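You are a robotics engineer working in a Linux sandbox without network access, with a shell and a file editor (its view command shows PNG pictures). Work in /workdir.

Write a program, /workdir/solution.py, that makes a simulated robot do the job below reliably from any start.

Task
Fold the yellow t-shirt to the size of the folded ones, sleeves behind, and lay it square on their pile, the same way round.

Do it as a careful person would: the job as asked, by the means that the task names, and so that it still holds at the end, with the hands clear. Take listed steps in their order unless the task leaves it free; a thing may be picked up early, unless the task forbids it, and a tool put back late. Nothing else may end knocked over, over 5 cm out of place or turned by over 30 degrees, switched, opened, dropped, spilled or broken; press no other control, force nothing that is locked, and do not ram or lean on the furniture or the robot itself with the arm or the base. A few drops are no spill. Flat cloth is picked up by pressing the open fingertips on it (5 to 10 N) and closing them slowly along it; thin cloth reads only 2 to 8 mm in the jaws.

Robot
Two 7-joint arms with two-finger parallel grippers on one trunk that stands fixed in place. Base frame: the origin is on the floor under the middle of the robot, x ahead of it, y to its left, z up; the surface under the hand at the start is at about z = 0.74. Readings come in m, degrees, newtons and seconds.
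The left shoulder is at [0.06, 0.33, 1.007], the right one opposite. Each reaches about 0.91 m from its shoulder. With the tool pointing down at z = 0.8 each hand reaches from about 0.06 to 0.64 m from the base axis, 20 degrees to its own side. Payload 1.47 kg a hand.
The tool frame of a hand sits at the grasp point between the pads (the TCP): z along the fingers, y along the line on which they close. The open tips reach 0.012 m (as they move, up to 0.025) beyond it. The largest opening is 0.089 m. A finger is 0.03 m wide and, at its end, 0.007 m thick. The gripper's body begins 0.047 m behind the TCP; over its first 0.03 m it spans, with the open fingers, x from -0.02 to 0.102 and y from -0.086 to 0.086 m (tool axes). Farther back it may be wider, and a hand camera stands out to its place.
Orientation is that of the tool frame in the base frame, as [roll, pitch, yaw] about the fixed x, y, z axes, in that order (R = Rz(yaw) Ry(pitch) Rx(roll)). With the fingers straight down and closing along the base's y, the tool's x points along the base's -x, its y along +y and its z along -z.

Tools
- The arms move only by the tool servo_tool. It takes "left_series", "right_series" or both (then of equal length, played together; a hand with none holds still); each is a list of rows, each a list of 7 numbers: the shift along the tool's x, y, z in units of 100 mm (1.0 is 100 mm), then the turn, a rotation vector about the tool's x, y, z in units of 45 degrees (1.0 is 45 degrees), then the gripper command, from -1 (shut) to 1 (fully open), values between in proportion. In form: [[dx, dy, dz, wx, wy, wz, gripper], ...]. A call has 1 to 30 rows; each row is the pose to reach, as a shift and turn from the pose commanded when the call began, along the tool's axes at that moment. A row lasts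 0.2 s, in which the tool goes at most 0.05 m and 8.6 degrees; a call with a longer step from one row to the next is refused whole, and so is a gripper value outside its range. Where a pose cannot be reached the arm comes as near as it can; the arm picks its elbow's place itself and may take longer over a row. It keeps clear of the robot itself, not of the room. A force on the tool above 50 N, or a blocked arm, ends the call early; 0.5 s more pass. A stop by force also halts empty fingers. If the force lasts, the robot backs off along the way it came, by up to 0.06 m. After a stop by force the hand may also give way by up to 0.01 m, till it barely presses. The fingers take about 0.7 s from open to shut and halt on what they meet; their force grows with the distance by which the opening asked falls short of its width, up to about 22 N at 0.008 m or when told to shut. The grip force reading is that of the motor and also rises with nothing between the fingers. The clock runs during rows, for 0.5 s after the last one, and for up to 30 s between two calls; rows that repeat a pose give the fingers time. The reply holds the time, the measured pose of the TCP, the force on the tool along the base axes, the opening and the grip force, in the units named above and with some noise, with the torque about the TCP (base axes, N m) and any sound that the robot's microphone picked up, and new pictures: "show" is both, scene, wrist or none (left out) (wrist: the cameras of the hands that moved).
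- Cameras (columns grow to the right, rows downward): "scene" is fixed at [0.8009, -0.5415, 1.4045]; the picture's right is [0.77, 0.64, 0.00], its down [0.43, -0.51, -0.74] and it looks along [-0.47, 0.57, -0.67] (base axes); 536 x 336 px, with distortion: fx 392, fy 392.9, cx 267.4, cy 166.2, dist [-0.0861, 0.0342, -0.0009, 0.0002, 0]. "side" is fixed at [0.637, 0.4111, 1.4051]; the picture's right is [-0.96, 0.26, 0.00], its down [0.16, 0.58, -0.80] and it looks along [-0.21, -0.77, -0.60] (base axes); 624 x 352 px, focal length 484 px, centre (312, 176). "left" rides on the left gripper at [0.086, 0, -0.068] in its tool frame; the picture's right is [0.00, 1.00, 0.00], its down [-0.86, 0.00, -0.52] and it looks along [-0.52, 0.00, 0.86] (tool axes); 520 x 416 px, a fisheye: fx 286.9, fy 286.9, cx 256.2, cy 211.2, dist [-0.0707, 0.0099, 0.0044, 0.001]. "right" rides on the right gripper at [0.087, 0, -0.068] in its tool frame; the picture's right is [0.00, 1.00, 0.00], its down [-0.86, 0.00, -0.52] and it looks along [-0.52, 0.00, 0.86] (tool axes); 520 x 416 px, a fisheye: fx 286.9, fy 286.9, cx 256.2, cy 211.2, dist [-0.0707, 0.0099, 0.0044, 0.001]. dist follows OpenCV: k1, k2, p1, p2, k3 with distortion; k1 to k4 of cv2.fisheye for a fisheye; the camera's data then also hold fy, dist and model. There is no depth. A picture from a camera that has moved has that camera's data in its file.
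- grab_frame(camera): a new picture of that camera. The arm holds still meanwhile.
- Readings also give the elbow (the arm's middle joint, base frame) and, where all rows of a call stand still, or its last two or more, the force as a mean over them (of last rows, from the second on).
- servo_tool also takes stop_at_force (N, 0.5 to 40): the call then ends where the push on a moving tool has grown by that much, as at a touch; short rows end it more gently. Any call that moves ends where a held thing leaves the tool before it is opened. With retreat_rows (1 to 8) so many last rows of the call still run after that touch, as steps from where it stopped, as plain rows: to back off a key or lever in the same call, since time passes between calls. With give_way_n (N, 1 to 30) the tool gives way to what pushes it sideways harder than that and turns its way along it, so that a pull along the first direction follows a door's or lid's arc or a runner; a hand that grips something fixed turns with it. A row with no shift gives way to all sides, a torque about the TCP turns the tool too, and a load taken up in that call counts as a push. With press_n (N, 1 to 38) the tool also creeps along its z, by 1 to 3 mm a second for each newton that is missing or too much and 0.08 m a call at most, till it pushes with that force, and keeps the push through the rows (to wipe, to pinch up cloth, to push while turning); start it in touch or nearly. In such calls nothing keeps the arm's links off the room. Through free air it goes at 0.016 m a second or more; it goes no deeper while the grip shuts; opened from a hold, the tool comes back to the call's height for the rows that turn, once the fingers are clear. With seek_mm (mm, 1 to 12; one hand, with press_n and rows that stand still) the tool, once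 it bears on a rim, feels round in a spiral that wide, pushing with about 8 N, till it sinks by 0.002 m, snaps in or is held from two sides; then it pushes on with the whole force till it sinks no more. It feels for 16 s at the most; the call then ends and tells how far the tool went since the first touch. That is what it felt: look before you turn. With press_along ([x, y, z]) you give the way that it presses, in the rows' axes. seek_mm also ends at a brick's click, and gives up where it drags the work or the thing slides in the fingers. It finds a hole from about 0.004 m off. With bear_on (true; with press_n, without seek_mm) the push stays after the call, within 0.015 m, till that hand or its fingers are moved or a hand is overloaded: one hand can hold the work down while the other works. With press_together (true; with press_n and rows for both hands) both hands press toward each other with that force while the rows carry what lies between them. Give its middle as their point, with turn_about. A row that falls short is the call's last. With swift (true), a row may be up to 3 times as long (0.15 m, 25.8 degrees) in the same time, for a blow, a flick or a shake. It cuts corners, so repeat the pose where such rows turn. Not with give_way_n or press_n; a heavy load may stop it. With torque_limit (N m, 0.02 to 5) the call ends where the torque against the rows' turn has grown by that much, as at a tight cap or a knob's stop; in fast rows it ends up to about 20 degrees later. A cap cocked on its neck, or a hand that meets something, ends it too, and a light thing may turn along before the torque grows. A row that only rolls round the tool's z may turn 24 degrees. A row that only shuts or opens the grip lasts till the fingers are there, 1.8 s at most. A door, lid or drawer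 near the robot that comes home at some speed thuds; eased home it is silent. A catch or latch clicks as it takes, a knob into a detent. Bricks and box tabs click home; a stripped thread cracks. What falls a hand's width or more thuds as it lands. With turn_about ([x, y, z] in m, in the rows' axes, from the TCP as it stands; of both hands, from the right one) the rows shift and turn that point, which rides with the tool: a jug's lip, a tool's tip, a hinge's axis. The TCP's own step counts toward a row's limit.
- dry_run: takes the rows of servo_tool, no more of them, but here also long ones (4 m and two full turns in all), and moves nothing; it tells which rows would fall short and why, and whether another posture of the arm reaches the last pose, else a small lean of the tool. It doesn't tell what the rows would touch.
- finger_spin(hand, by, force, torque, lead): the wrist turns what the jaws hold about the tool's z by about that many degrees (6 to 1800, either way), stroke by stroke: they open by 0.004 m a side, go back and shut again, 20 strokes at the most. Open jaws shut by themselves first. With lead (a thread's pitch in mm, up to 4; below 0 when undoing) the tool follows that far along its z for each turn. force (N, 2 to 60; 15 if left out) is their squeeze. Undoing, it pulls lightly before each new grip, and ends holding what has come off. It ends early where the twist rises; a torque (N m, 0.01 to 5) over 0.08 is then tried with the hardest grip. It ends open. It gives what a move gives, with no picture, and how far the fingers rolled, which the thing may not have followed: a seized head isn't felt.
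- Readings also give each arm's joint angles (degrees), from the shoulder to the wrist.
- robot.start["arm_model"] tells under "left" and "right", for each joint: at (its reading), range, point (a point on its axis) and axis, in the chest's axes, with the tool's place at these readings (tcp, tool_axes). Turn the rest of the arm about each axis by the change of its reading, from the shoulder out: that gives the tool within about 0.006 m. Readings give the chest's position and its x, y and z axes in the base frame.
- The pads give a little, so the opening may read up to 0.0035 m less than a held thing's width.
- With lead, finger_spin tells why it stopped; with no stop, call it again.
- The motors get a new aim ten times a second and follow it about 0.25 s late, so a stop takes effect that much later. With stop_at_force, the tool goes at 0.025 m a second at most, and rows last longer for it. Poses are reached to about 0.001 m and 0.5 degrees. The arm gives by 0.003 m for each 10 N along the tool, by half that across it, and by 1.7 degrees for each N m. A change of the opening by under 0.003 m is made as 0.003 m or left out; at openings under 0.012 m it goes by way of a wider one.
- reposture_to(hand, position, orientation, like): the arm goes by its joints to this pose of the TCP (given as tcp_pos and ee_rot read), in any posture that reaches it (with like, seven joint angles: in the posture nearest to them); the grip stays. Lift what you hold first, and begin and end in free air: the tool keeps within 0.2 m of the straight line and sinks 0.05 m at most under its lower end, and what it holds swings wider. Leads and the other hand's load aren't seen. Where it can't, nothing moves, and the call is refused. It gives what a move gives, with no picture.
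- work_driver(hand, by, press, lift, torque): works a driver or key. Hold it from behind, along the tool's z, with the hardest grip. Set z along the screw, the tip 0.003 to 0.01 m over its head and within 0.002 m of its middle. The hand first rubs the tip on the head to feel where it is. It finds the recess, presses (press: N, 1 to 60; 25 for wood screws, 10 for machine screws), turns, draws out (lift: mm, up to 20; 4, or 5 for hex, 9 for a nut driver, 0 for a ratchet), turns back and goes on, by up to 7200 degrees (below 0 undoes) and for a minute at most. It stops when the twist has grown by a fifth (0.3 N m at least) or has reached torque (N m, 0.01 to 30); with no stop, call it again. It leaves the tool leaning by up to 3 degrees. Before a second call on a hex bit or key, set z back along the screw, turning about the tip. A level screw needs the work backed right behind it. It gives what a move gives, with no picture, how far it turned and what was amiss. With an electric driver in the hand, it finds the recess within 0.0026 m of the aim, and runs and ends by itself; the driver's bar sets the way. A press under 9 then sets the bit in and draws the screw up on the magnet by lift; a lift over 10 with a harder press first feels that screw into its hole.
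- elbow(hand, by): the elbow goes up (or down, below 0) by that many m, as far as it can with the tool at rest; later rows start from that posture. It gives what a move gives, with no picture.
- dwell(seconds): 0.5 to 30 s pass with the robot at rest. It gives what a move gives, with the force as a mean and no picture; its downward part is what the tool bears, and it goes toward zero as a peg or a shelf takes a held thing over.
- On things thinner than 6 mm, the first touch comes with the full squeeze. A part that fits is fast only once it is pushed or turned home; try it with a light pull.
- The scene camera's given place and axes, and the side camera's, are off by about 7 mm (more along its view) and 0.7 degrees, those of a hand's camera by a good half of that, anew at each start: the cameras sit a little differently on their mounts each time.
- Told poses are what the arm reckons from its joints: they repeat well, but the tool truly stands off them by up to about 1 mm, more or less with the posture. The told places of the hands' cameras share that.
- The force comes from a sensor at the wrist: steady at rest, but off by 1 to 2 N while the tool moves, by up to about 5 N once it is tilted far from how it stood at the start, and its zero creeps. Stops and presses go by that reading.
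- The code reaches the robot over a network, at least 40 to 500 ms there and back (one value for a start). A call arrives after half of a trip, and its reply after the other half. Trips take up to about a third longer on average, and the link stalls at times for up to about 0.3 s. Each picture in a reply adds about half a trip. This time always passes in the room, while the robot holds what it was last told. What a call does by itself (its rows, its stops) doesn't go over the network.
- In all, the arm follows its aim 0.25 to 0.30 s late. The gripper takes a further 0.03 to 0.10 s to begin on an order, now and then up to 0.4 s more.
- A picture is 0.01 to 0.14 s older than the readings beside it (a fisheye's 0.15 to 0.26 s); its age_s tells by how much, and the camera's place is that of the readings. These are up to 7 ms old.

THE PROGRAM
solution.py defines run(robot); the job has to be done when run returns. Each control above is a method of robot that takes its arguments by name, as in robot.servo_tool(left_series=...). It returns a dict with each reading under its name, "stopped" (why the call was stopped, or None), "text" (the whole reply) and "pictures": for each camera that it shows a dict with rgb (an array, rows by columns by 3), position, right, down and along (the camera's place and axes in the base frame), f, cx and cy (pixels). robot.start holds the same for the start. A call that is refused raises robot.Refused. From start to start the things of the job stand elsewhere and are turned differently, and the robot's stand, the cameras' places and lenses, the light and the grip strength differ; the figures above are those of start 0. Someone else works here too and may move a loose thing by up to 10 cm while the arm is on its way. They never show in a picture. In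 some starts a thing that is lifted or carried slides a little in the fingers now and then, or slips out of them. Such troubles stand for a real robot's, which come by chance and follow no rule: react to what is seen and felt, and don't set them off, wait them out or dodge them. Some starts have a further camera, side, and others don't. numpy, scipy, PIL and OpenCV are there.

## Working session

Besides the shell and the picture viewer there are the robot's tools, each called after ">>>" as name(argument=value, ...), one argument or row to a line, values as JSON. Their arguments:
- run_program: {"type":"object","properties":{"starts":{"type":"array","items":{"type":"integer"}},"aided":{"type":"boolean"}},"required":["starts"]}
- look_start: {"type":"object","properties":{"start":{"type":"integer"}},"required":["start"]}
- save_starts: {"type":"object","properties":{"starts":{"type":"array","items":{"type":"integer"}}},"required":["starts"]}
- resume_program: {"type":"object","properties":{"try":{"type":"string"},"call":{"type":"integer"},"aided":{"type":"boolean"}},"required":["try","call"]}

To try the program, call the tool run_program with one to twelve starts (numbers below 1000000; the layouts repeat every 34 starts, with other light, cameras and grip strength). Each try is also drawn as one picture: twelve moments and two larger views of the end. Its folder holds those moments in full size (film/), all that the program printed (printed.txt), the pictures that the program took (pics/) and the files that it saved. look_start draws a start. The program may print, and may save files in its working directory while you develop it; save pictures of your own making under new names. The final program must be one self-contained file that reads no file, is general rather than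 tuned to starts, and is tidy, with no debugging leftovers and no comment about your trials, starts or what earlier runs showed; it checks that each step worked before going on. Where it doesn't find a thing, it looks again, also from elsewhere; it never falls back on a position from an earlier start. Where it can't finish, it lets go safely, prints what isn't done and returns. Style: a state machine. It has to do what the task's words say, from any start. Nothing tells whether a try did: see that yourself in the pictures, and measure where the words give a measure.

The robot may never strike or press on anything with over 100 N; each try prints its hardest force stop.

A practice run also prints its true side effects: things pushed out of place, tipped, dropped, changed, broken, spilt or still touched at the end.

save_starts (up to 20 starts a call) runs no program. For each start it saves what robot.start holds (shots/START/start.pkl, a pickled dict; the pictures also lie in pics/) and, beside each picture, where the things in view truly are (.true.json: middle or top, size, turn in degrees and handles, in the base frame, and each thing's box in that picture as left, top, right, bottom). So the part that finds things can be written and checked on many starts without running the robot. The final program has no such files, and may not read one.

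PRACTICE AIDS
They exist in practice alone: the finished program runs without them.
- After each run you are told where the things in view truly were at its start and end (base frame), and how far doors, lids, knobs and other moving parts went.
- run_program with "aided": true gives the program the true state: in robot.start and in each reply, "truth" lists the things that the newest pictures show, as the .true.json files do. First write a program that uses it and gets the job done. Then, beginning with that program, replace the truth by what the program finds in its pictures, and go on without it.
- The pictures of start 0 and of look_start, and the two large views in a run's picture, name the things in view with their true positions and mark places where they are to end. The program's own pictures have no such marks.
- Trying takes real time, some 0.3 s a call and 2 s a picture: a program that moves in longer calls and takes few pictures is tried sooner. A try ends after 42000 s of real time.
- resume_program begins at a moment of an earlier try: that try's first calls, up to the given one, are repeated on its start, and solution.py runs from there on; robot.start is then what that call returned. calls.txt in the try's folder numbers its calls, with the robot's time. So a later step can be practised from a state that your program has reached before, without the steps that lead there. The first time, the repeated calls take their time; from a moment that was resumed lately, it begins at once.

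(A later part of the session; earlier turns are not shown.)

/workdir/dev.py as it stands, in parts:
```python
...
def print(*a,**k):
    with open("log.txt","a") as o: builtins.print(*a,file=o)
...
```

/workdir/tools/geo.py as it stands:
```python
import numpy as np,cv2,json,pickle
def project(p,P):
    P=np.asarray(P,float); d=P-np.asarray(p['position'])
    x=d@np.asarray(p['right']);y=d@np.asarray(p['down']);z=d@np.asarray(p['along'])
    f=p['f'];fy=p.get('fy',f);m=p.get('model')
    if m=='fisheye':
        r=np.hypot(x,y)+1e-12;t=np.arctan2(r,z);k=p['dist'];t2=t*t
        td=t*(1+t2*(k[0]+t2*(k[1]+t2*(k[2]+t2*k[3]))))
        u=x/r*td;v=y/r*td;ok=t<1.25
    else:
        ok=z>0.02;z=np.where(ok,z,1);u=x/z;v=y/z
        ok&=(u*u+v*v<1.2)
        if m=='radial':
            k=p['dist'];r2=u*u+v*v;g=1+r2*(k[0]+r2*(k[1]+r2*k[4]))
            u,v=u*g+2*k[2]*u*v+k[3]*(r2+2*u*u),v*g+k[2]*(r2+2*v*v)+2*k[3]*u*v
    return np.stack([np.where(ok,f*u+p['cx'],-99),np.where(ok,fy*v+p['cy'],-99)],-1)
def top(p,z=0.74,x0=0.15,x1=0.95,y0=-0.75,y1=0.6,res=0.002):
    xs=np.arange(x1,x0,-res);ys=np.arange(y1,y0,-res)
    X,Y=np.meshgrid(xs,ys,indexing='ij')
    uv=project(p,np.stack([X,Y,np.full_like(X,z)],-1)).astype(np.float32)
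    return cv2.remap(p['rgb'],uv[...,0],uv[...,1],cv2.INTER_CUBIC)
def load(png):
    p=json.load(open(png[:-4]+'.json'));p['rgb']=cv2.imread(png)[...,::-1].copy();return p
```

```bash
cd /workdir; cat tools/mock.py; cat tools/tops.py; cat tools/vtest.py; cat tools/sheet.py; ls runs | head -80
```

```text
"kinematic mock: checks row limits, reach and wrist range; no cloth"
import sys,os,pickle,json,numpy as np,runpy
sys.path.insert(0,'/workdir')
from scipy.spatial.transform import Rotation as Rot
import core
class Refused(Exception):pass
class Mock:
    Refused=Refused
    def __init__(s,n):
        s.start=pickle.load(open(f'/workdir/shots/{n%34}/start.pkl','rb'));T={}
        for c in s.start['pictures']:
            for t in json.load(open(f'/workdir/shots/{n%34}/pics/000_{c}.true.json'))['things']:T[t['name']]=t
        s.start['truth']=list(T.values());s.t=0
        s.p={h:np.array(s.start[h+'_tcp_pos']) for h in core.HANDS};s.R={h:Rot.from_euler('xyz',s.start[h+'_ee_rot'],degrees=True).as_matrix() for h in core.HANDS}
        s.w={h:0.0888 for h in core.HANDS};s.yaw={h:0. for h in core.HANDS}
    def rd(s,h,p,R,yaw): return core.Pose.read({h+'_tcp_pos':p,h+'_ee_rot':Rot.from_matrix(R).as_euler('xyz',degrees=True)},h,yaw,0)
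    def run(s,k,dry):
        ser={h:k[h+'_series'] for h in core.HANDS if k.get(h+'_series')}
        n=len(next(iter(ser.values())));assert all(len(v)==n for v in ser.values())
        if not 1<=n<=30: raise Refused('rows')
        m=3 if k.get('swift') else 1
        P={h:[(s.p[h],s.R[h])]+[(s.p[h]+s.R[h]@np.array(r[:3])/10,s.R[h]@Rot.from_rotvec(np.array(r[3:6])*45,degrees=True).as_matrix()) for r in v] for h,v in ser.items()}
        for h,v in P.items():
            for a,b in zip(v,v[1:]):
                if not dry and(np.linalg.norm(a[0]-b[0])>0.05*m or np.degrees(Rot.from_matrix(a[1].T@b[1]).magnitude())>8.6*m): raise Refused('step')
        yaw=dict(s.yaw);cur=dict(s.p)
        for i in range(1,n+1):
            for h in P:
                q=s.rd(h,*P[h][i],yaw[h]);yaw[h]=q.yaw;cur[h]=q.p
                if core.stretch(h,q.p,q.lean)>0.649: return f'{h} hand would fall short: row {i} stretched {q.p}'
                if abs(q.yaw-core.middle_yaw(h,q.p))>215: return f'{h} hand would fall short: row {i} joint 7'
            if not dry:
                for h in P: s.p[h],s.R[h]=P[h][i];s.yaw[h]=yaw[h];s.w[h]=max(0.004,(ser[h][i-1][6]+1)*0.0444)
                s.t+=0.2;s.tick()
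                if k.get('stop_at_force') and s.touch(k): return 'stopped: the force on the tool changed'
    def tick(s):pass
    def touch(s,k): return len([h for h in core.HANDS if k.get(h+'_series')])==2 and np.linalg.norm(s.p['left']-s.p['right'])>0.42
    def pic(s,c): return s.start['pictures'][c]
    def force(s,h): return [0,0,float(np.clip((0.741+core.tip_length(s.w[h])-s.p[h][2])*3000,0,60))]
    def reply(s,text='',stopped=None,cams=()):
        r={'text':text,'stopped':stopped,'clock':s.t,'pictures':{c:s.pic(c) for c in cams},'truth':s.truth()}
        for h in core.HANDS: r.update({h+'_tcp_pos':list(s.p[h].round(4)),h+'_ee_rot':list(Rot.from_matrix(s.R[h]).as_euler('xyz',degrees=True).round(1)),h+'_grip_width':s.w[h],h+'_contact_force':s.force(h),h+'_grasp_force':0})
        return r
    def truth(s): return s.start['truth']
    def dry_run(s,**k): return {'text':s.run(k,True) or 'every row is in reach','stopped':None}
    def servo_tool(s,**k):
        t=s.run(k,False);s.t+=0.7
        return s.reply(t or '',t if t and t.startswith('stopped') else None,[h for h in core.HANDS if k.get(h+'_series')] if k.get('show') in('wrist','both') else [])
    def grab_frame(s,camera): return s.reply(cams=[camera])
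    def reposture_to(s,hand,position,orientation,like=None):
        s.p[hand]=np.array(position);s.R[hand]=Rot.from_euler('xyz',orientation,degrees=True).as_matrix();s.t+=3
        s.yaw[hand]=s.rd(hand,s.p[hand],s.R[hand],core.middle_yaw(hand,position)).yaw;return s.reply()
    def dwell(s,seconds): s.t+=seconds;return s.reply()
if __name__=='__main__':
    os.makedirs('/tmp/mock',exist_ok=True);os.chdir('/tmp/mock');open('log.txt','w')
    for n in sys.argv[1:]:
        os.environ['MOCK_START']=n;open('log.txt','a').write(f'=== start {n}\n')
        runpy.run_path('/workdir/solution.py')['run'](Mock(int(n)))
"usage: tops.py out cols z x0 x1 y0 y1 res files... ; rectified contact sheet (y0,y1 relative to the camera's y if prefixed with r)"
import sys;sys.path.insert(0,'/workdir/tools')
from geo import *;from sheet import sheet
out,cols,z,x0,x1,y0,y1,res=sys.argv[1:9];ims=[];lab=[]
for f in sys.argv[9:]:
    p=load(f);oy=p['position'][1] if y0[0]=='r' else 0;ox=p['position'][0] if x0[0]=='r' else 0
    ims.append(top(p,float(z),ox+float(x0.lstrip('r')),ox+float(x1),oy+float(y0.lstrip('r')),oy+float(y1),float(res))[...,::-1].copy());lab.append(f.split('runs/')[-1].replace('_start','.').replace('/pics','')[:-4])
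sheet(ims,int(cols),out,1.0,lab)
import sys;sys.path[:0]=['/workdir/tools','/workdir']
from geo import load;from sheet import sheet
from vision import *
import glob,pickle,json,time
def pic(f,cal=True):
    p=load(f)
    for k in('position','right','down','along','dist'):p[k]=np.array(p[k])
    if cal:
        e=mount_error(pic(f.rsplit('/',1)[0]+'/000_'+f.rsplit('_',1)[1],False));p['position']=p['position']+e[0]*p['right']+e[1]*p['down']
    return p
def canvas(v): return np.ascontiguousarray(v.rgb[::-1,::-1,::-1].clip(0,255).astype(np.uint8))
def px(v,xy):
    c=(np.atleast_2d(xy)-v.low)/v.cell;return np.int32((v.xy.shape[0]-1-c[:,::-1]).round())
def line(im,v,xy,col,closed=True): cv2.polylines(im,[px(v,xy)],closed,col,1)
def truth(n):
    T={}
    for f in glob.glob(f'/workdir/shots/{n%34}/pics/*.true.json'):
        for t in json.load(open(f))['things']:T[t['name']]=t
    return T
import sys,cv2,numpy as np
def sheet(ims,cols,out,scale=1.0,labels=None):
    ims=[cv2.imread(i) if isinstance(i,str) else i for i in ims]
    ims=[i if i is not None else np.zeros((10,10,3),np.uint8) for i in ims]
    ims=[cv2.resize(i,None,fx=scale,fy=scale,interpolation=cv2.INTER_AREA if scale<1 else cv2.INTER_CUBIC) for i in ims]
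    h=max(i.shape[0] for i in ims);w=max(i.shape[1] for i in ims)
    rows=(len(ims)+cols-1)//cols
    S=np.zeros((rows*h,cols*w,3),np.uint8)
    for k,i in enumerate(ims):
        if i.ndim==2:i=cv2.cvtColor(i,cv2.COLOR_GRAY2BGR)
        S[k//cols*h:k//cols*h+i.shape[0],k%cols*w:k%cols*w+i.shape[1]]=i
        if labels: cv2.putText(S,str(labels[k]),(k%cols*w+3,k//cols*h+16),0,0.5,(255,255,0),1,cv2.LINE_AA)
    cv2.imwrite(out,S)
if __name__=='__main__':
    sheet(sys.argv[4:],int(sys.argv[2]),sys.argv[1],float(sys.argv[3]),[f.split('/')[-1][:-4] for f in sys.argv[4:]])
003_start1
004_start1
004_start10
004_start8
005_start0
005_start1
005_start10
005_start14
005_start15
005_start17
005_start20
005_start21
005_start22
005_start24
005_start3
005_start8
006_start1
006_start11
006_start13
006_start14
006_start15
006_start17
006_start20
006_start22
006_start23
006_start3
006_start31
006_start8
```

```bash
cd /workdir; ls runs/006_start20 runs/006_start20/pics | head -80; cat runs/006_start20/log.txt | cut -c1-220; ls v | head -50
```

```text
runs/006_start20:
calls.txt
film
film.png
log.txt
pics
printed.txt
solution.py
truth.jsonl

runs/006_start20/pics:
000_left.json
000_left.png
000_right.json
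000_right.png
000_scene.json
000_scene.png
000_side.json
000_side.png
004_left.json
004_left.png
004_right.json
004_right.png
012_left.json
012_left.png
012_right.json
012_right.png
012_scene.json
012_scene.png
013_scene.json
013_scene.png
016_right.json
016_right.png
024_left.json
024_left.png
024_right.json
024_right.png
024_scene.json
024_scene.png
025_scene.json
025_scene.png
028_right.json
028_right.png
031_left.json
031_left.png
033_left.json
033_left.png
034_left.json
034_left.png
035_left.json
035_left.png
039_left.json
039_left.png
042_left.json
042_left.png
043_left.json
043_left.png
044_left.json
044_left.png
048_left.json
048_left.png
050_right.json
050_right.png
052_right.json
052_right.png
053_right.json
053_right.png
057_right.json
057_right.png
059_right.json
059_right.png
061_right.json
061_right.png
062_right.json
062_right.png
066_right.json
066_right.png
068_left.json
068_left.png
068_right.json
(0.22, -0.12, (0.035, 0.01, 0.04), ('sh', 0.03, 1, 15), 'hem', (0.075, 8, 0))
#1 [3.6|10] l(0.330,0.360,1.120) w88.7 F(0.0,0.4,-0.3) r(0.466,-0.350,1.046) w88.7 F(-0.2,0.0,0.0)
left [-6.2, -38.6, -0.2, 125.1, 0.1, 93.6, 0.0]
#2 [7.5|22] l(0.330,0.360,1.120) w88.7 F(0.0,0.2,-0.1) r(0.330,-0.400,1.119) w88.7 F(0.0,0.0,0.3)
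right [-15.6, -37.2, 0.5, 124.4, 0.5, 92.9, -0.7]
#3 [9.1|31] l(0.448,0.280,1.193) w88.7 F(0.1,0.2,-0.2) r(0.448,-0.279,1.194) w88.7 F(0.1,0.1,0.2)
plan 0.0 {'left': ([0.502, 0.011], 275, 270), 'right': ([0.565, -0.201], -235, -270)}
#5 [11.5|39] l(0.502,0.011,0.863) w50.0 F(-0.2,0.2,-0.3) r(0.565,-0.203,0.863) w50.0 F(-0.1,0.0,0.2)
#6 [13.1|108] l(0.503,0.011,0.765) w50.0 F(-0.6,0.4,3.1) r(0.566,-0.201,0.765) w50.3 F(-0.9,0.2,5.1)
#7 [14.9|258] l(0.503,0.011,0.767) w4.4 F(0.4,0.2,4.1) r(0.567,-0.201,0.768) w5.6 F(-1.2,-0.9,6.1)
#8 [18.2|526] l(0.730,-0.019,1.181) w4.4 F(0.5,-0.2,-0.5) r(0.730,-0.220,1.180) w4.4 F(-0.2,0.1,-0.3)
#9 [20.8|682] l(0.730,0.021,1.181) w4.4 F(0.5,-1.3,-0.4) r(0.730,-0.261,1.180) w4.4 F(-0.1,1.2,-0.1) stopped in row 3 (right hand): the force on the tool changed by as much as was asked; the commanded pose now lies on th
taut 0.282
#10 [25.1|943] l(0.300,0.014,0.780) w4.4 F(0.2,-0.6,0.1) r(0.301,-0.258,0.779) w4.4 F(0.0,0.7,-0.1)
#11 [27.2|1012] l(0.300,0.034,0.900) w40.5 F(0.1,0.1,-0.1) r(0.302,-0.278,0.898) w40.5 F(-0.1,0.0,0.0)
#12 [29.6|1022] l(0.333,0.359,1.120) w88.7 F(-0.2,0.2,-0.2) r(0.412,-0.121,1.147) w88.7 F(-0.2,0.1,0.0)
#13 pic right
[[0.545, -0.26, 0.742], [0.592, 0.006, 0.742], [0.392, 0.068, 0.76], [0.308, -0.239, 0.753]] [0.31, -0.005, 0.757] 0.66
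plan 0.0 {'left': ([0.582, -0.001], 215, 270), 'right': ([0.538, -0.25], -235, -270)}
#15 [32.4|1031] l(0.584,0.000,0.867) w34.3 F(-0.2,0.0,-0.1) r(0.538,-0.248,0.865) w34.8 F(-0.1,0.1,0.0)
#16 [34.0|1048] l(0.583,-0.001,0.767) w34.8 F(-1.0,0.0,4.1) r(0.539,-0.249,0.767) w34.8 F(0.3,-0.1,2.6)
#17 [35.8|1101] l(0.583,-0.002,0.767) w2.7 F(-0.6,0.0,3.2) r(0.539,-0.249,0.767) w3.6 F(-0.4,1.5,3.6)
#18 [39.7|1219] l(0.718,-0.004,1.178) w2.7 F(0.3,-0.2,-0.5) r(0.720,-0.238,1.181) w3.2 F(-0.2,0.2,-0.3)
#19 [41.5|1267] l(0.718,0.017,1.179) w2.7 F(0.3,-1.9,-0.3) r(0.720,-0.259,1.180) w3.2 F(0.1,1.9,-0.2) stopped in row 2 (right hand): the force on the tool changed by as much as was asked; the commanded pose now lies on t
taut 0.276
#20 [45.8|1373] l(0.269,0.011,0.781) w2.7 F(0.3,-1.3,-0.3) r(0.270,-0.254,0.780) w3.2 F(0.1,1.4,0.5)
#21 [48.0|1411] l(0.270,0.031,0.901) w39.6 F(-0.1,0.2,-0.6) r(0.270,-0.274,0.900) w39.3 F(0.0,0.2,-0.2)
#22 [50.4|1416] l(0.330,0.358,1.120) w88.7 F(0.0,0.2,-0.6) r(0.412,-0.121,1.147) w88.7 F(-0.1,0.1,0.0)
#23 pic right
#24 [52.4|1421] l(0.408,-0.122,1.026) w88.7 F(-0.7,-0.6,-1.4) r(0.329,-0.401,1.120) w88.7 F(0.2,0.2,-0.3)
#25 pic left
[[0.267, -0.253, 0.77], [0.278, 0.027, 0.758], [0.601, 0.095, 0.747], [0.554, -0.346, 0.752]] [0.664, -0.141, 0.742] 0.88
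frame [ 0.2725 -0.113 ] [ 0.99745223 -0.07133758] 0.41250000000000003
[[0.267, -0.253, 0.77], [0.278, 0.027, 0.758], [0.601, 0.095, 0.747], [0.554, -0.346, 0.752]] [0.664, -0.141, 0.742] 0.88
#26 [53.9|1426] l(0.579,0.097,0.865) w29.9 F(-0.1,0.6,-0.5)
#27 [55.3|1441] l(0.576,0.092,0.766) w29.9 F(0.1,-0.1,3.3)
#28 [56.6|1469] l(0.575,0.077,0.767) w3.2 F(-0.3,1.0,3.5)
#29 [61.1|1551] l(0.551,-0.181,0.782) w3.2 F(-0.2,-0.1,-0.2)
#30 [62.8|1568] l(0.549,-0.208,0.885) w25.2 F(-0.2,-0.1,-0.8)
#31 [64.9|1571] l(0.411,-0.119,1.047) w88.7 F(0.1,-0.2,-0.2) r(0.331,-0.398,1.120) w88.7 F(-0.2,0.1,0.2)
#32 pic left
[[0.253, -0.256, 0.761], [0.312, 0.022, 0.759], [0.567, -0.196, 0.763], [0.554, -0.346, 0.752]] [0.664, -0.141, 0.742] 0.69
#33 [66.3|1575] l(0.324,0.016,0.864) w29.9 F(-0.4,-0.2,-0.3)
#34 [67.7|1586] l(0.324,0.016,0.767) w29.9 F(-0.9,-0.2,5.5)
#35 [69.0|1603] l(0.325,0.002,0.767) w3.2 F(0.1,2.1,8.1)
#36 [70.9|1631] l(0.317,-0.072,0.780) w3.2 F(-0.2,-0.3,0.0)
#37 [72.6|1652] l(0.316,-0.101,0.885) w25.2 F(-0.5,-0.1,-0.3)
#38 [73.8|1657] l(0.412,-0.120,1.048) w88.7 F(0.6,-0.6,0.1) r(0.330,-0.400,1.119) w88.7 F(0.1,0.0,-0.1)
#39 pic left
[[0.252, -0.256, 0.76], [0.303, -0.068, 0.754], [0.567, -0.196, 0.763], [0.554, -0.346, 0.752]] [0.664, -0.141, 0.742] 0.67
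#40 [76.4|1663] l(0.329,0.358,1.120) w88.7 F(-0.3,0.1,-0.4) r(0.528,-0.342,0.864) w29.6 F(-0.1,0.2,-0.1)
#41 [77.8|1676] r(0.530,-0.342,0.767) w29.9 F(-0.6,0.1,4.0)
#42 [79.3|1709] r(0.531,-0.327,0.767) w3.6 F(-0.6,-1.1,4.8)
#43 [82.5|1777] r(0.547,-0.101,0.782) w3.6 F(0.0,-0.2,0.5)
#44 [85.0|1805] r(0.548,-0.070,0.884) w24.8 F(-0.2,0.0,0.3)
#45 [86.8|1810] l(0.331,0.363,1.120) w88.7 F(-0.4,-0.2,-0.2) r(0.410,-0.120,1.048) w88.4 F(0.2,-0.1,0.1)
#46 pic right
[[0.24, -0.157, 0.742], [0.303, -0.068, 0.754], [0.572, -0.175, 0.762], [0.558, -0.09, 0.773]] [0.664, -0.141, 0.742] 0.46
#47 [89.0|1816] r(0.254,-0.154,0.865) w29.6 F(0.0,-0.1,0.2)
#48 [90.5|1831] r(0.254,-0.152,0.770) w30.4 F(-3.6,-2.5,16.9)
#49 [91.7|1854] r(0.255,-0.137,0.770) w3.2 F(0.1,-4.4,16.8)
#50 [95.2|1919] r(0.244,-0.259,0.781) w0.9 F(0.3,0.4,-0.1)
#51 [98.0|1951] r(0.241,-0.291,0.884) w24.8 F(-0.4,0.2,0.0)
#52 [100.0|1957] l(0.330,0.358,1.119) w88.7 F(-0.3,0.2,-0.4) r(0.411,-0.121,1.048) w88.4 F(0.1,0.2,0.0)
#53 pic right
#54 [102.0|1962] l(0.288,-0.032,0.868) w39.9 F(-0.6,-0.2,-0.2) r(0.276,-0.196,0.868) w40.5 F(-0.3,0.3,0.0)
#55 [103.5|1984] l(0.290,-0.033,0.771) w39.9 F(0.3,-0.5,2.5) r(0.278,-0.196,0.771) w40.5 F(-0.1,0.0,2.7)
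#56 [105.4|2049] l(0.309,-0.034,0.771) w6.5 F(-2.5,0.2,10.6) r(0.299,-0.197,0.770) w3.2 F(-1.9,0.8,7.4)
#57 [110.3|2242] l(0.648,-0.053,0.790) w4.8 F(0.0,0.0,-0.2) r(0.644,-0.219,0.792) w3.2 F(-0.2,0.3,0.0)
#58 [112.9|2287] l(0.676,-0.054,0.897) w24.8 F(-0.1,0.1,-0.3) r(0.671,-0.224,0.895) w25.2 F(-0.4,0.1,0.1)
#59 [114.9|2291] l(0.509,-0.135,0.997) w88.7 F(-0.7,-0.9,-0.1) r(0.329,-0.400,1.119) w88.7 F(-0.1,0.0,-0.2)
#60 pic left
[[0.595, -0.248, 0.775], [0.661, -0.09, 0.765], [0.569, -0.182, 0.758], [0.544, -0.099, 0.754]] [0.665, -0.142, 0.742] 0.27
#61 [116.9|2301] l(0.484,-0.127,0.863) w74.8 F(-0.1,-0.2,-0.3)
#62 [118.4|2324] l(0.483,-0.129,0.765) w74.8 F(-0.1,-0.2,0.2)
#63 [120.8|2415] l(0.520,-0.132,0.772) w10.0 F(-1.5,0.2,8.3)
#64 [126.3|2629] l(0.623,-0.137,1.099) w9.2 F(0.2,0.1,-0.8) r(0.572,-0.302,0.981) w88.7 F(0.0,0.3,0.0)
#65 [131.1|2823] l(0.536,0.216,1.075) w8.3 F(0.0,-0.4,-1.3) r(0.472,0.012,0.996) w88.7 F(0.0,-0.2,-0.3)
#66 [133.3|2913] l(0.517,0.306,1.073) w8.0 F(-0.1,-0.2,-0.8) r(0.447,0.092,1.002) w88.7 F(-0.1,-0.1,0.0)
#67 [136.4|3050] l(0.380,0.274,0.908) w8.0 F(0.1,-0.3,-0.4)
#68 pic right
#69 [138.0|3119] l(0.345,0.266,0.867) w8.0 F(0.0,-0.7,-0.3) left hand out of reach, approached as far as the arm can: row 3 (row 3: joint 4, 7 at its end (1 is at the shoulder); short by 0.007 m and 1.0 degrees)
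#70 pic right
#71 [139.5|3165] l(0.345,0.265,0.868) w39.9 F(0.0,-0.4,-0.2) left hand out of reach, approached as far as the arm can: row 1 (row 1: joint 4, 7 at its end (1 is at the shoulder); short by 0.042 m and 3.0 degrees)
#72 pic right
#73 [142.2|3230] l(0.381,0.284,1.004) w88.7 F(-0.1,-0.3,-0.2) r(0.329,-0.400,1.120) w88.7 F(-0.3,-0.2,0.2)
[[0.45, 0.369, 0.804], [0.48, 0.247, 0.804], [0.414, 0.326, 0.831], [0.373, 0.232, 0.811]] [0.488, 0.29, 0.806] 0.25
a.png
b.png
```

View /workdir/start0/pics/000_scene.png

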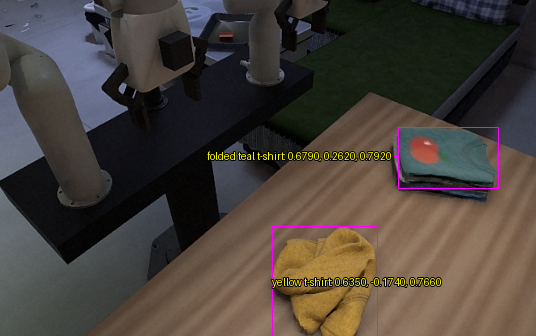

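```bash
cd /workdir; P=runs/006_start20/pics; python3 tools/tops.py /tmp/a.png 4 0.745 0.15 0.8 -0.45 0.2 0.0016 $P/004_right.png $P/016_right.png $P/028_right.png $P/031_left.png $P/039_left.png $P/048_left.png $P/057_right.png $P/066_right.png; ls $P | tr '\n' ' '
```

```text
000_left.json 000_left.png 000_right.json 000_right.png 000_scene.json 000_scene.png 000_side.json 000_side.png 004_left.json 004_left.png 004_right.json 004_right.png 012_left.json 012_left.png 012_right.json 012_right.png 012_scene.json 012_scene.png 013_scene.json 013_scene.png 016_right.json 016_right.png 024_left.json 024_left.png 024_right.json 024_right.png 024_scene.json 024_scene.png 025_scene.json 025_scene.png 028_right.json 028_right.png 031_left.json 031_left.png 033_left.json 033_left.png 034_left.json 034_left.png 035_left.json 035_left.png 039_left.json 039_left.png 042_left.json 042_left.png 043_left.json 043_left.png 044_left.json 044_left.png 048_left.json 048_left.png 050_right.json 050_right.png 052_right.json 052_right.png 053_right.json 053_right.png 057_right.json 057_right.png 059_right.json 059_right.png 061_right.json 061_right.png 062_right.json 062_right.png 066_right.json 066_right.png 068_left.json 068_left.png 068_right.json 068_right.png 070_left.json 070_left.png 070_right.json 070_right.png 071_left.json 071_left.png 071_right.json 071_right.png 075_left.json 075_left.png 078_left.json 078_left.png 079_left.json 079_left.png 080_left.json 080_left.png 080_right.json 080_right.png 080_scene.json 080_scene.png 081_left.json 081_left.png 081_right.json 081_right.png 081_scene.json 081_scene.png 082_left.json 082_left.png 082_right.json 082_right.png 082_scene.json 082_scene.png 083_left.json 083_left.png 083_scene.json 083_scene.png 084_right.json 084_right.png 086_right.json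 086_right.png 088_right.json 088_right.png 089_left.json 089_left.png 089_right.json 089_right.png 089_scene.json 089_scene.png 
```

View /tmp/a.png

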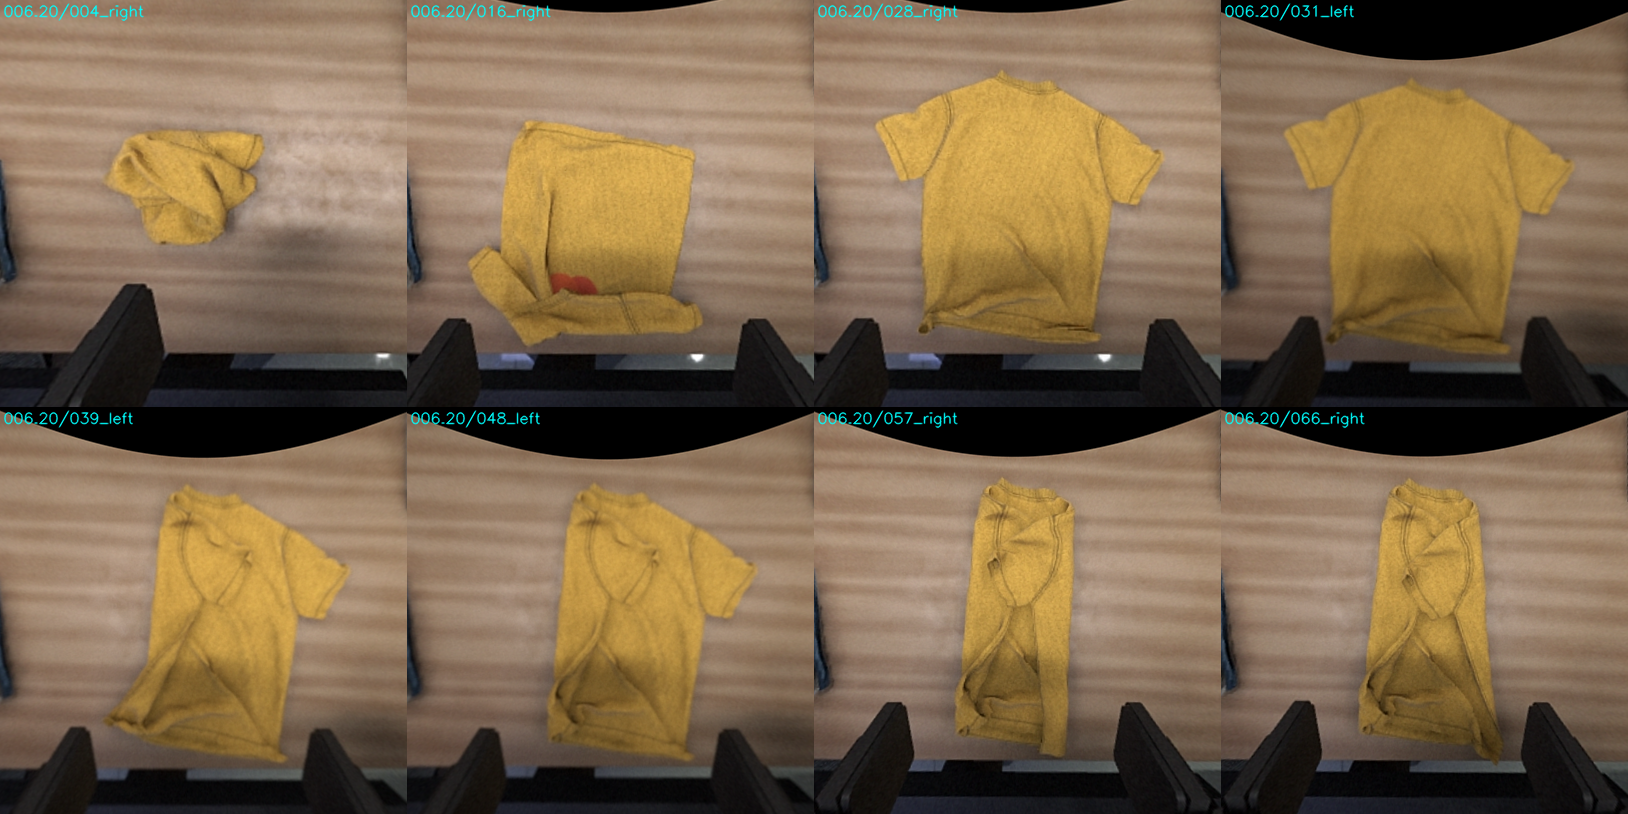

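View /workdir/runs/006_start20/film.png

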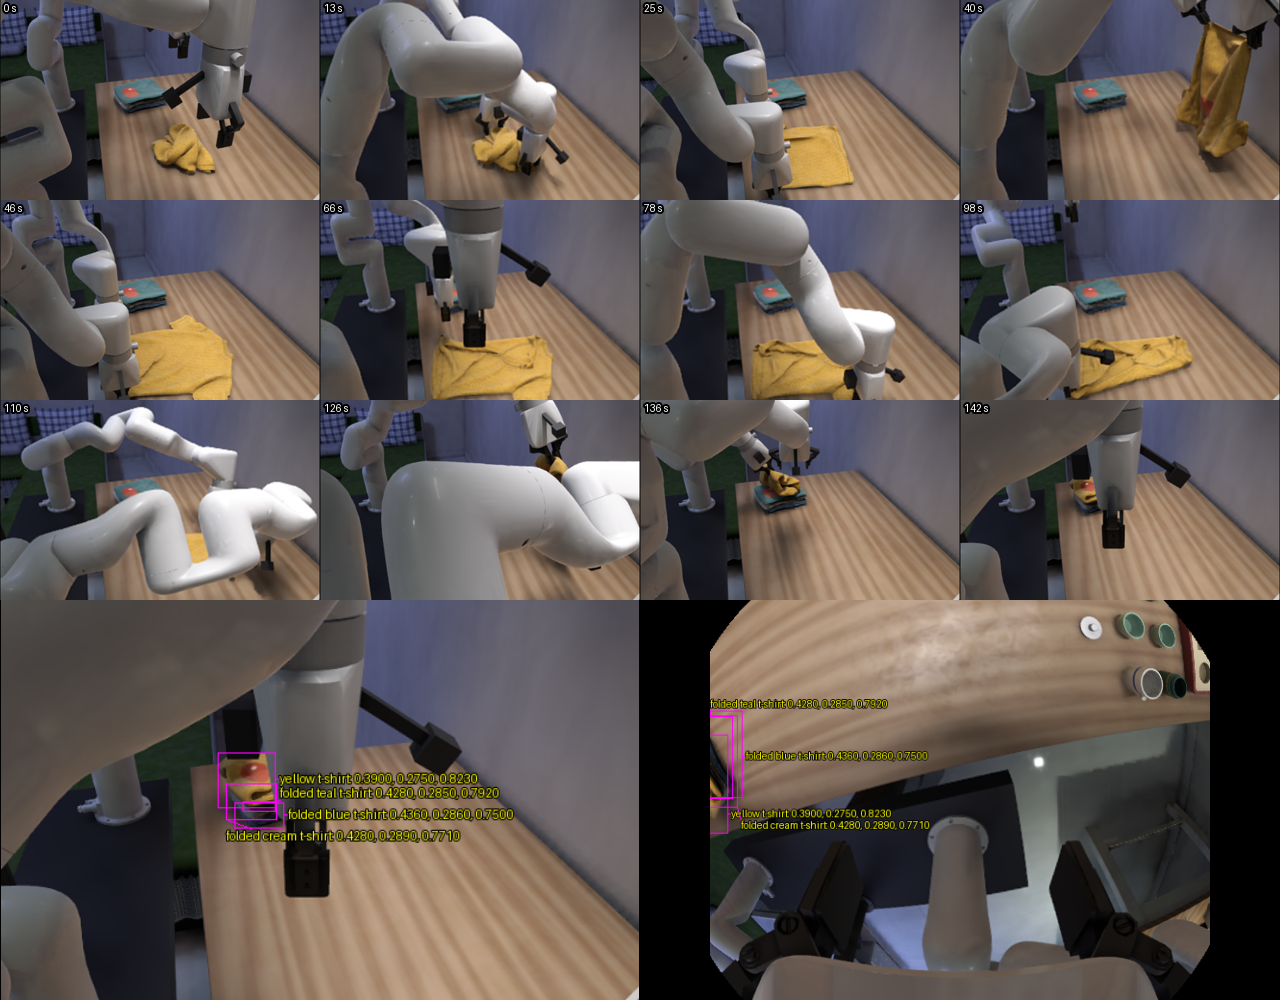

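```bash
cd /workdir; ls runs/006_start31/pics | grep png | tr '\n' ' '; tail -22 runs/006_start31/log.txt | cut -c1-200; P=runs/006_start20/pics; Q=runs/006_start31/pics; python3 tools/sheet.py /tmp/a.png 4 0.8 $P/075_left.png $P/079_left.png $P/080_right.png $P/081_right.png $P/082_right.png $P/084_right.png $P/089_left.png $P/082_scene.png $Q/075_left.png $Q/079_left.png $Q/080_right.png $Q/081_right.png $Q/082_right.png $Q/084_right.png $Q/089_left.png $Q/082_scene.png
```

```text
000_left.png 000_right.png 000_scene.png 000_side.png 004_left.png 004_right.png 012_left.png 012_right.png 012_scene.png 013_scene.png 016_right.png 024_left.png 024_right.png 024_scene.png 025_scene.png 028_right.png 031_left.png 033_left.png 034_left.png 035_left.png 039_left.png 042_left.png 043_left.png 044_left.png 048_left.png 051_right.png 052_right.png 054_right.png 058_right.png 060_right.png 062_right.png 063_right.png 067_right.png 069_left.png 069_right.png 071_left.png 071_right.png 072_left.png 072_right.png 076_left.png 079_left.png 080_left.png 081_left.png 081_right.png 081_scene.png 082_left.png 082_right.png 082_scene.png 083_left.png 083_right.png 083_scene.png 084_left.png 084_scene.png 085_right.png 087_right.png 089_right.png 090_left.png 090_right.png 090_scene.png #54 [114.1|2129] l(0.295,-0.136,0.867) w40.0 F(0.2,-0.1,0.0) r(0.291,-0.300,0.869) w40.0 F(0.2,0.5,0.2)
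#55 [116.6|2177] l(0.296,-0.139,0.769) w40.0 F(0.0,0.0,0.1) r(0.290,-0.301,0.770) w40.0 F(0.2,0.4,2.8)
#56 [118.1|2213] l(0.316,-0.138,0.768) w0.0 F(-0.3,-0.1,0.1) r(0.310,-0.302,0.769) w5.6 F(-1.0,1.8,8.0)
#57 [123.0|2356] l(0.624,-0.145,0.792) w0.0 F(-0.1,0.0,0.0) r(0.624,-0.315,0.791) w3.6 F(0.9,0.1,0.1)
#58 [125.7|2389] l(0.652,-0.143,0.895) w24.9 F(-0.3,-0.2,0.1) r(0.653,-0.316,0.894) w24.4 F(1.2,-0.1,0.2)
#59 [128.4|2400] l(0.507,-0.229,0.996) w88.5 F(-0.2,-0.1,0.3) r(0.331,-0.399,1.122) w88.8 F(0.2,0.3,0.5)
#60 pic left
[[0.659, -0.39, 0.743], [0.542, -0.292, 0.789], [0.56, -0.252, 0.753], [0.534, -0.204, 0.755]] [0.642, -0.216, 0.742] 0.28
#61 [131.2|2407] l(0.454,-0.227,0.880) w59.6 F(0.2,0.0,0.3)
#62 [132.8|2423] l(0.455,-0.225,0.778) w59.6 F(0.0,-0.1,0.4)
#63 [135.3|2486] l(0.468,-0.227,0.768) w10.1 F(2.1,-0.5,6.0)
#64 [140.9|2695] l(0.582,-0.230,1.100) w8.4 F(0.1,-0.3,-0.3) r(0.531,-0.397,0.980) w88.8 F(1.2,1.2,-0.9)
#65 [146.1|2884] l(0.569,0.139,1.073) w7.6 F(-0.1,-0.3,-0.5) r(0.503,-0.040,0.999) w88.8 F(0.9,1.0,-0.5)
#66 [147.9|2948] l(0.570,0.176,1.072) w7.6 F(0.1,-0.2,-0.6) r(0.498,-0.005,1.002) w88.8 F(0.8,1.3,-0.5)
#67 [150.8|3048] l(0.430,0.195,0.908) w7.6 F(0.2,-0.1,0.0)
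#68 pic right
#69 [153.0|3114] l(0.374,0.203,0.846) w7.6 F(0.6,-0.6,0.4) left hand out of reach, approached as far as the arm can: row 5 (row 5: the arm would meet the robot's body; short by 0.018 m and 1.0 degrees
#70 pic right
#71 [154.7|3162] l(0.375,0.203,0.846) w39.5 F(0.1,-0.4,0.3) left hand out of reach, approached as far as the arm can: row 1 (row 1: the arm would meet the robot's body; short by 0.013 m and 1.0 degree
#72 pic right
#73 [156.2|3197] l(0.383,0.201,0.866) w88.8 F(0.3,-0.2,0.1) r(0.464,-0.084,1.026) w88.8 F(1.0,1.1,-0.3) left hand out of reach, approached as far as the arm can: row 1 (row 1: the arm would meet the r
[[0.6, 0.272, 0.752], [0.517, 0.122, 0.815], [0.469, 0.203, 0.838], [0.422, 0.167, 0.817]] [0.548, 0.149, 0.817] 0.26[ WARN:0@0.082] global loadsave.cpp:275 findDecoder imread_('runs/006_start31/pics/075_left.png'): can't open/read file: check file path/integrity
[ WARN:0@0.090] global loadsave.cpp:275 findDecoder imread_('runs/006_start31/pics/080_right.png'): can't open/read file: check file path/integrity
[ WARN:0@0.108] global loadsave.cpp:275 findDecoder imread_('runs/006_start31/pics/084_right.png'): can't open/read file: check file path/integrity
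[ WARN:0@0.108] global loadsave.cpp:275 findDecoder imread_('runs/006_start31/pics/089_left.png'): can't open/read file: check file path/integrity
```

View /tmp/a.png

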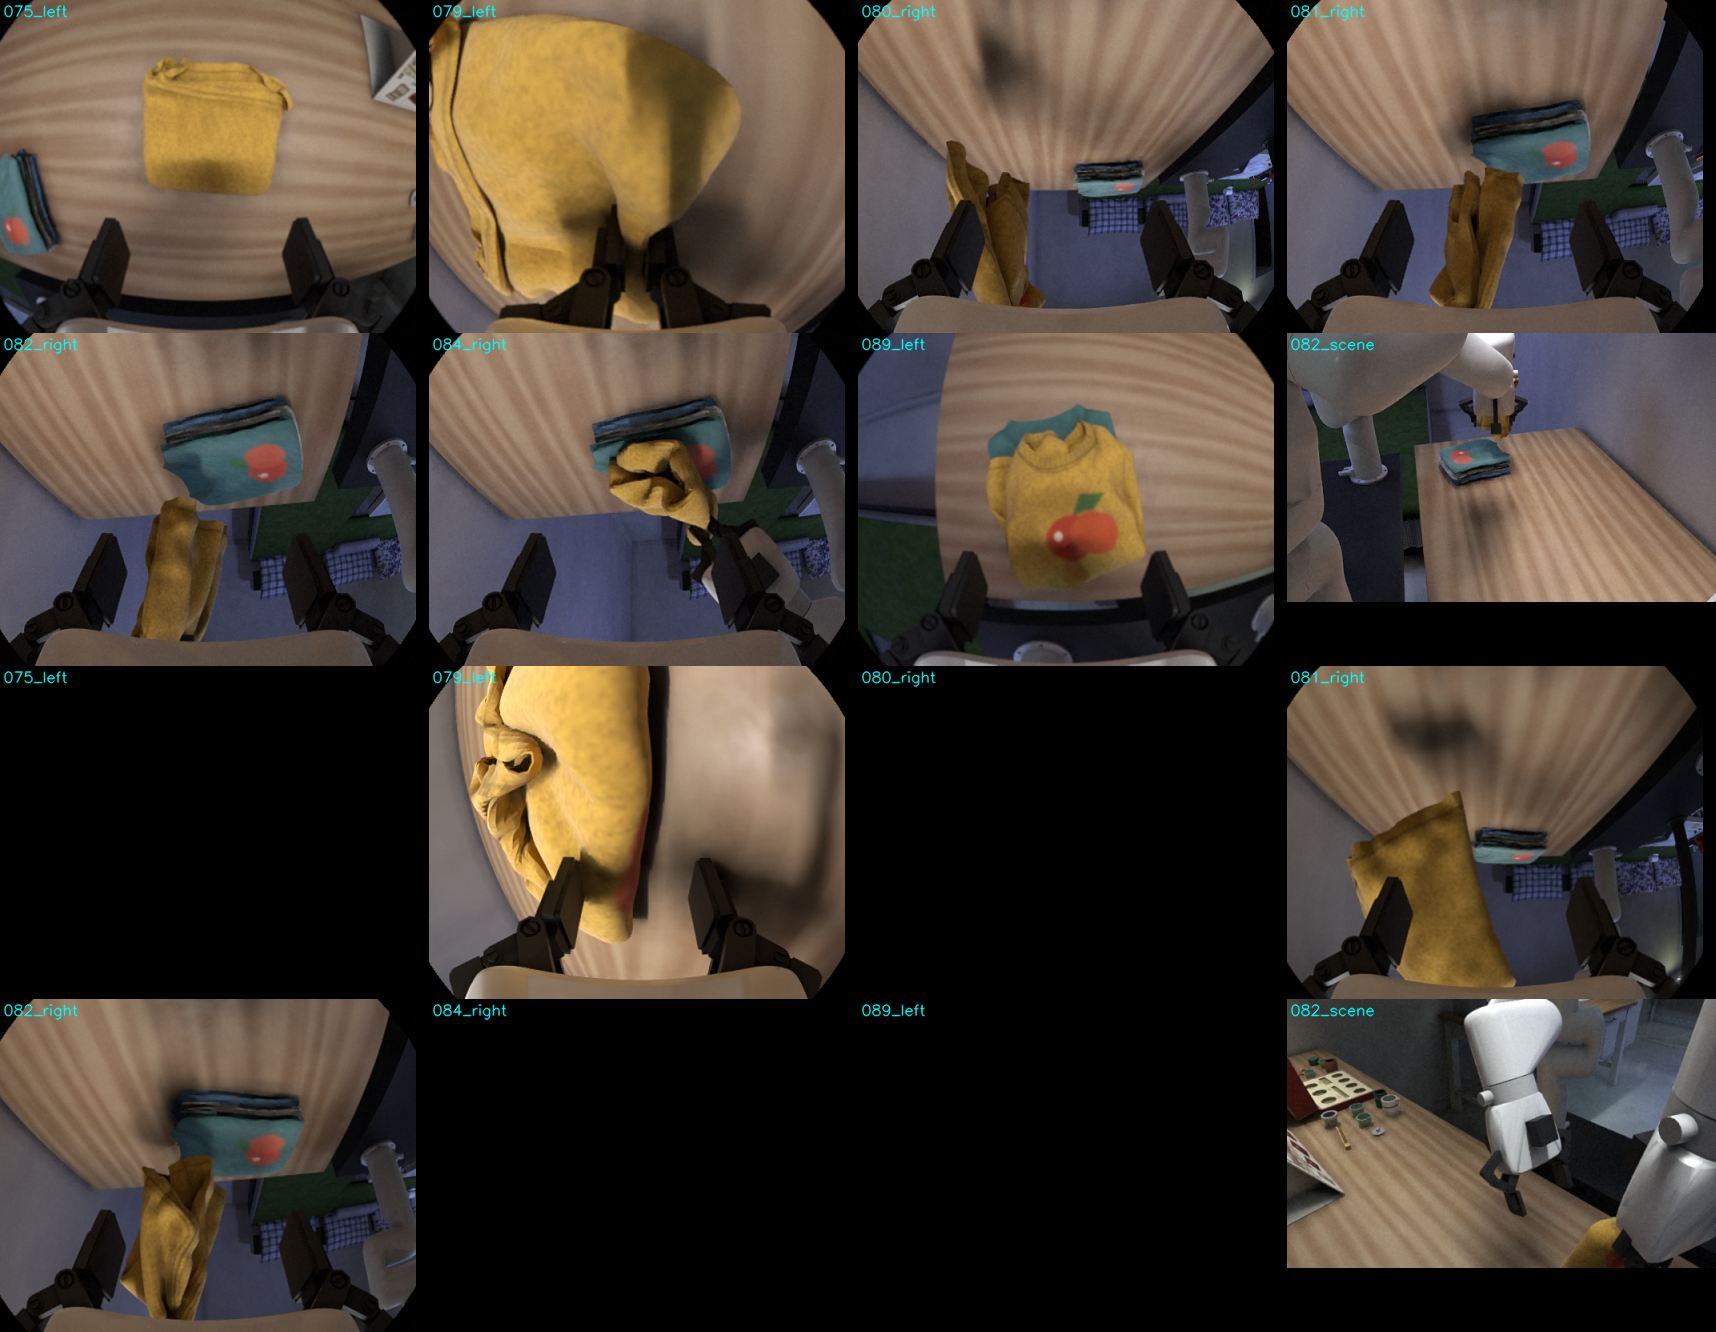

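```bash
cd /workdir; F=""; for s in 1 3 8 11 13 14 15 17 20 22 23 31; do f=$(python3 - <<E
import glob
fs=sorted(glob.glob('runs/006_start$s/pics/*_right.png'));print(fs[5] if len(fs)>5 else fs[-1])
E
); F="$F $f"; done; python3 tools/tops.py /tmp/a.png 4 0.745 0.17 0.85 r-0.33 0.33 0.0016 $F; G=""; for s in 1 3 8 11 13 14 15 17 20 22 23 31; do G="$G $(ls runs/006_start$s/pics/*_scene.png | sed -n 4p)"; done; python3 tools/sheet.py /tmp/b.png 4 0.8 $G
```

```text
(no output)
```

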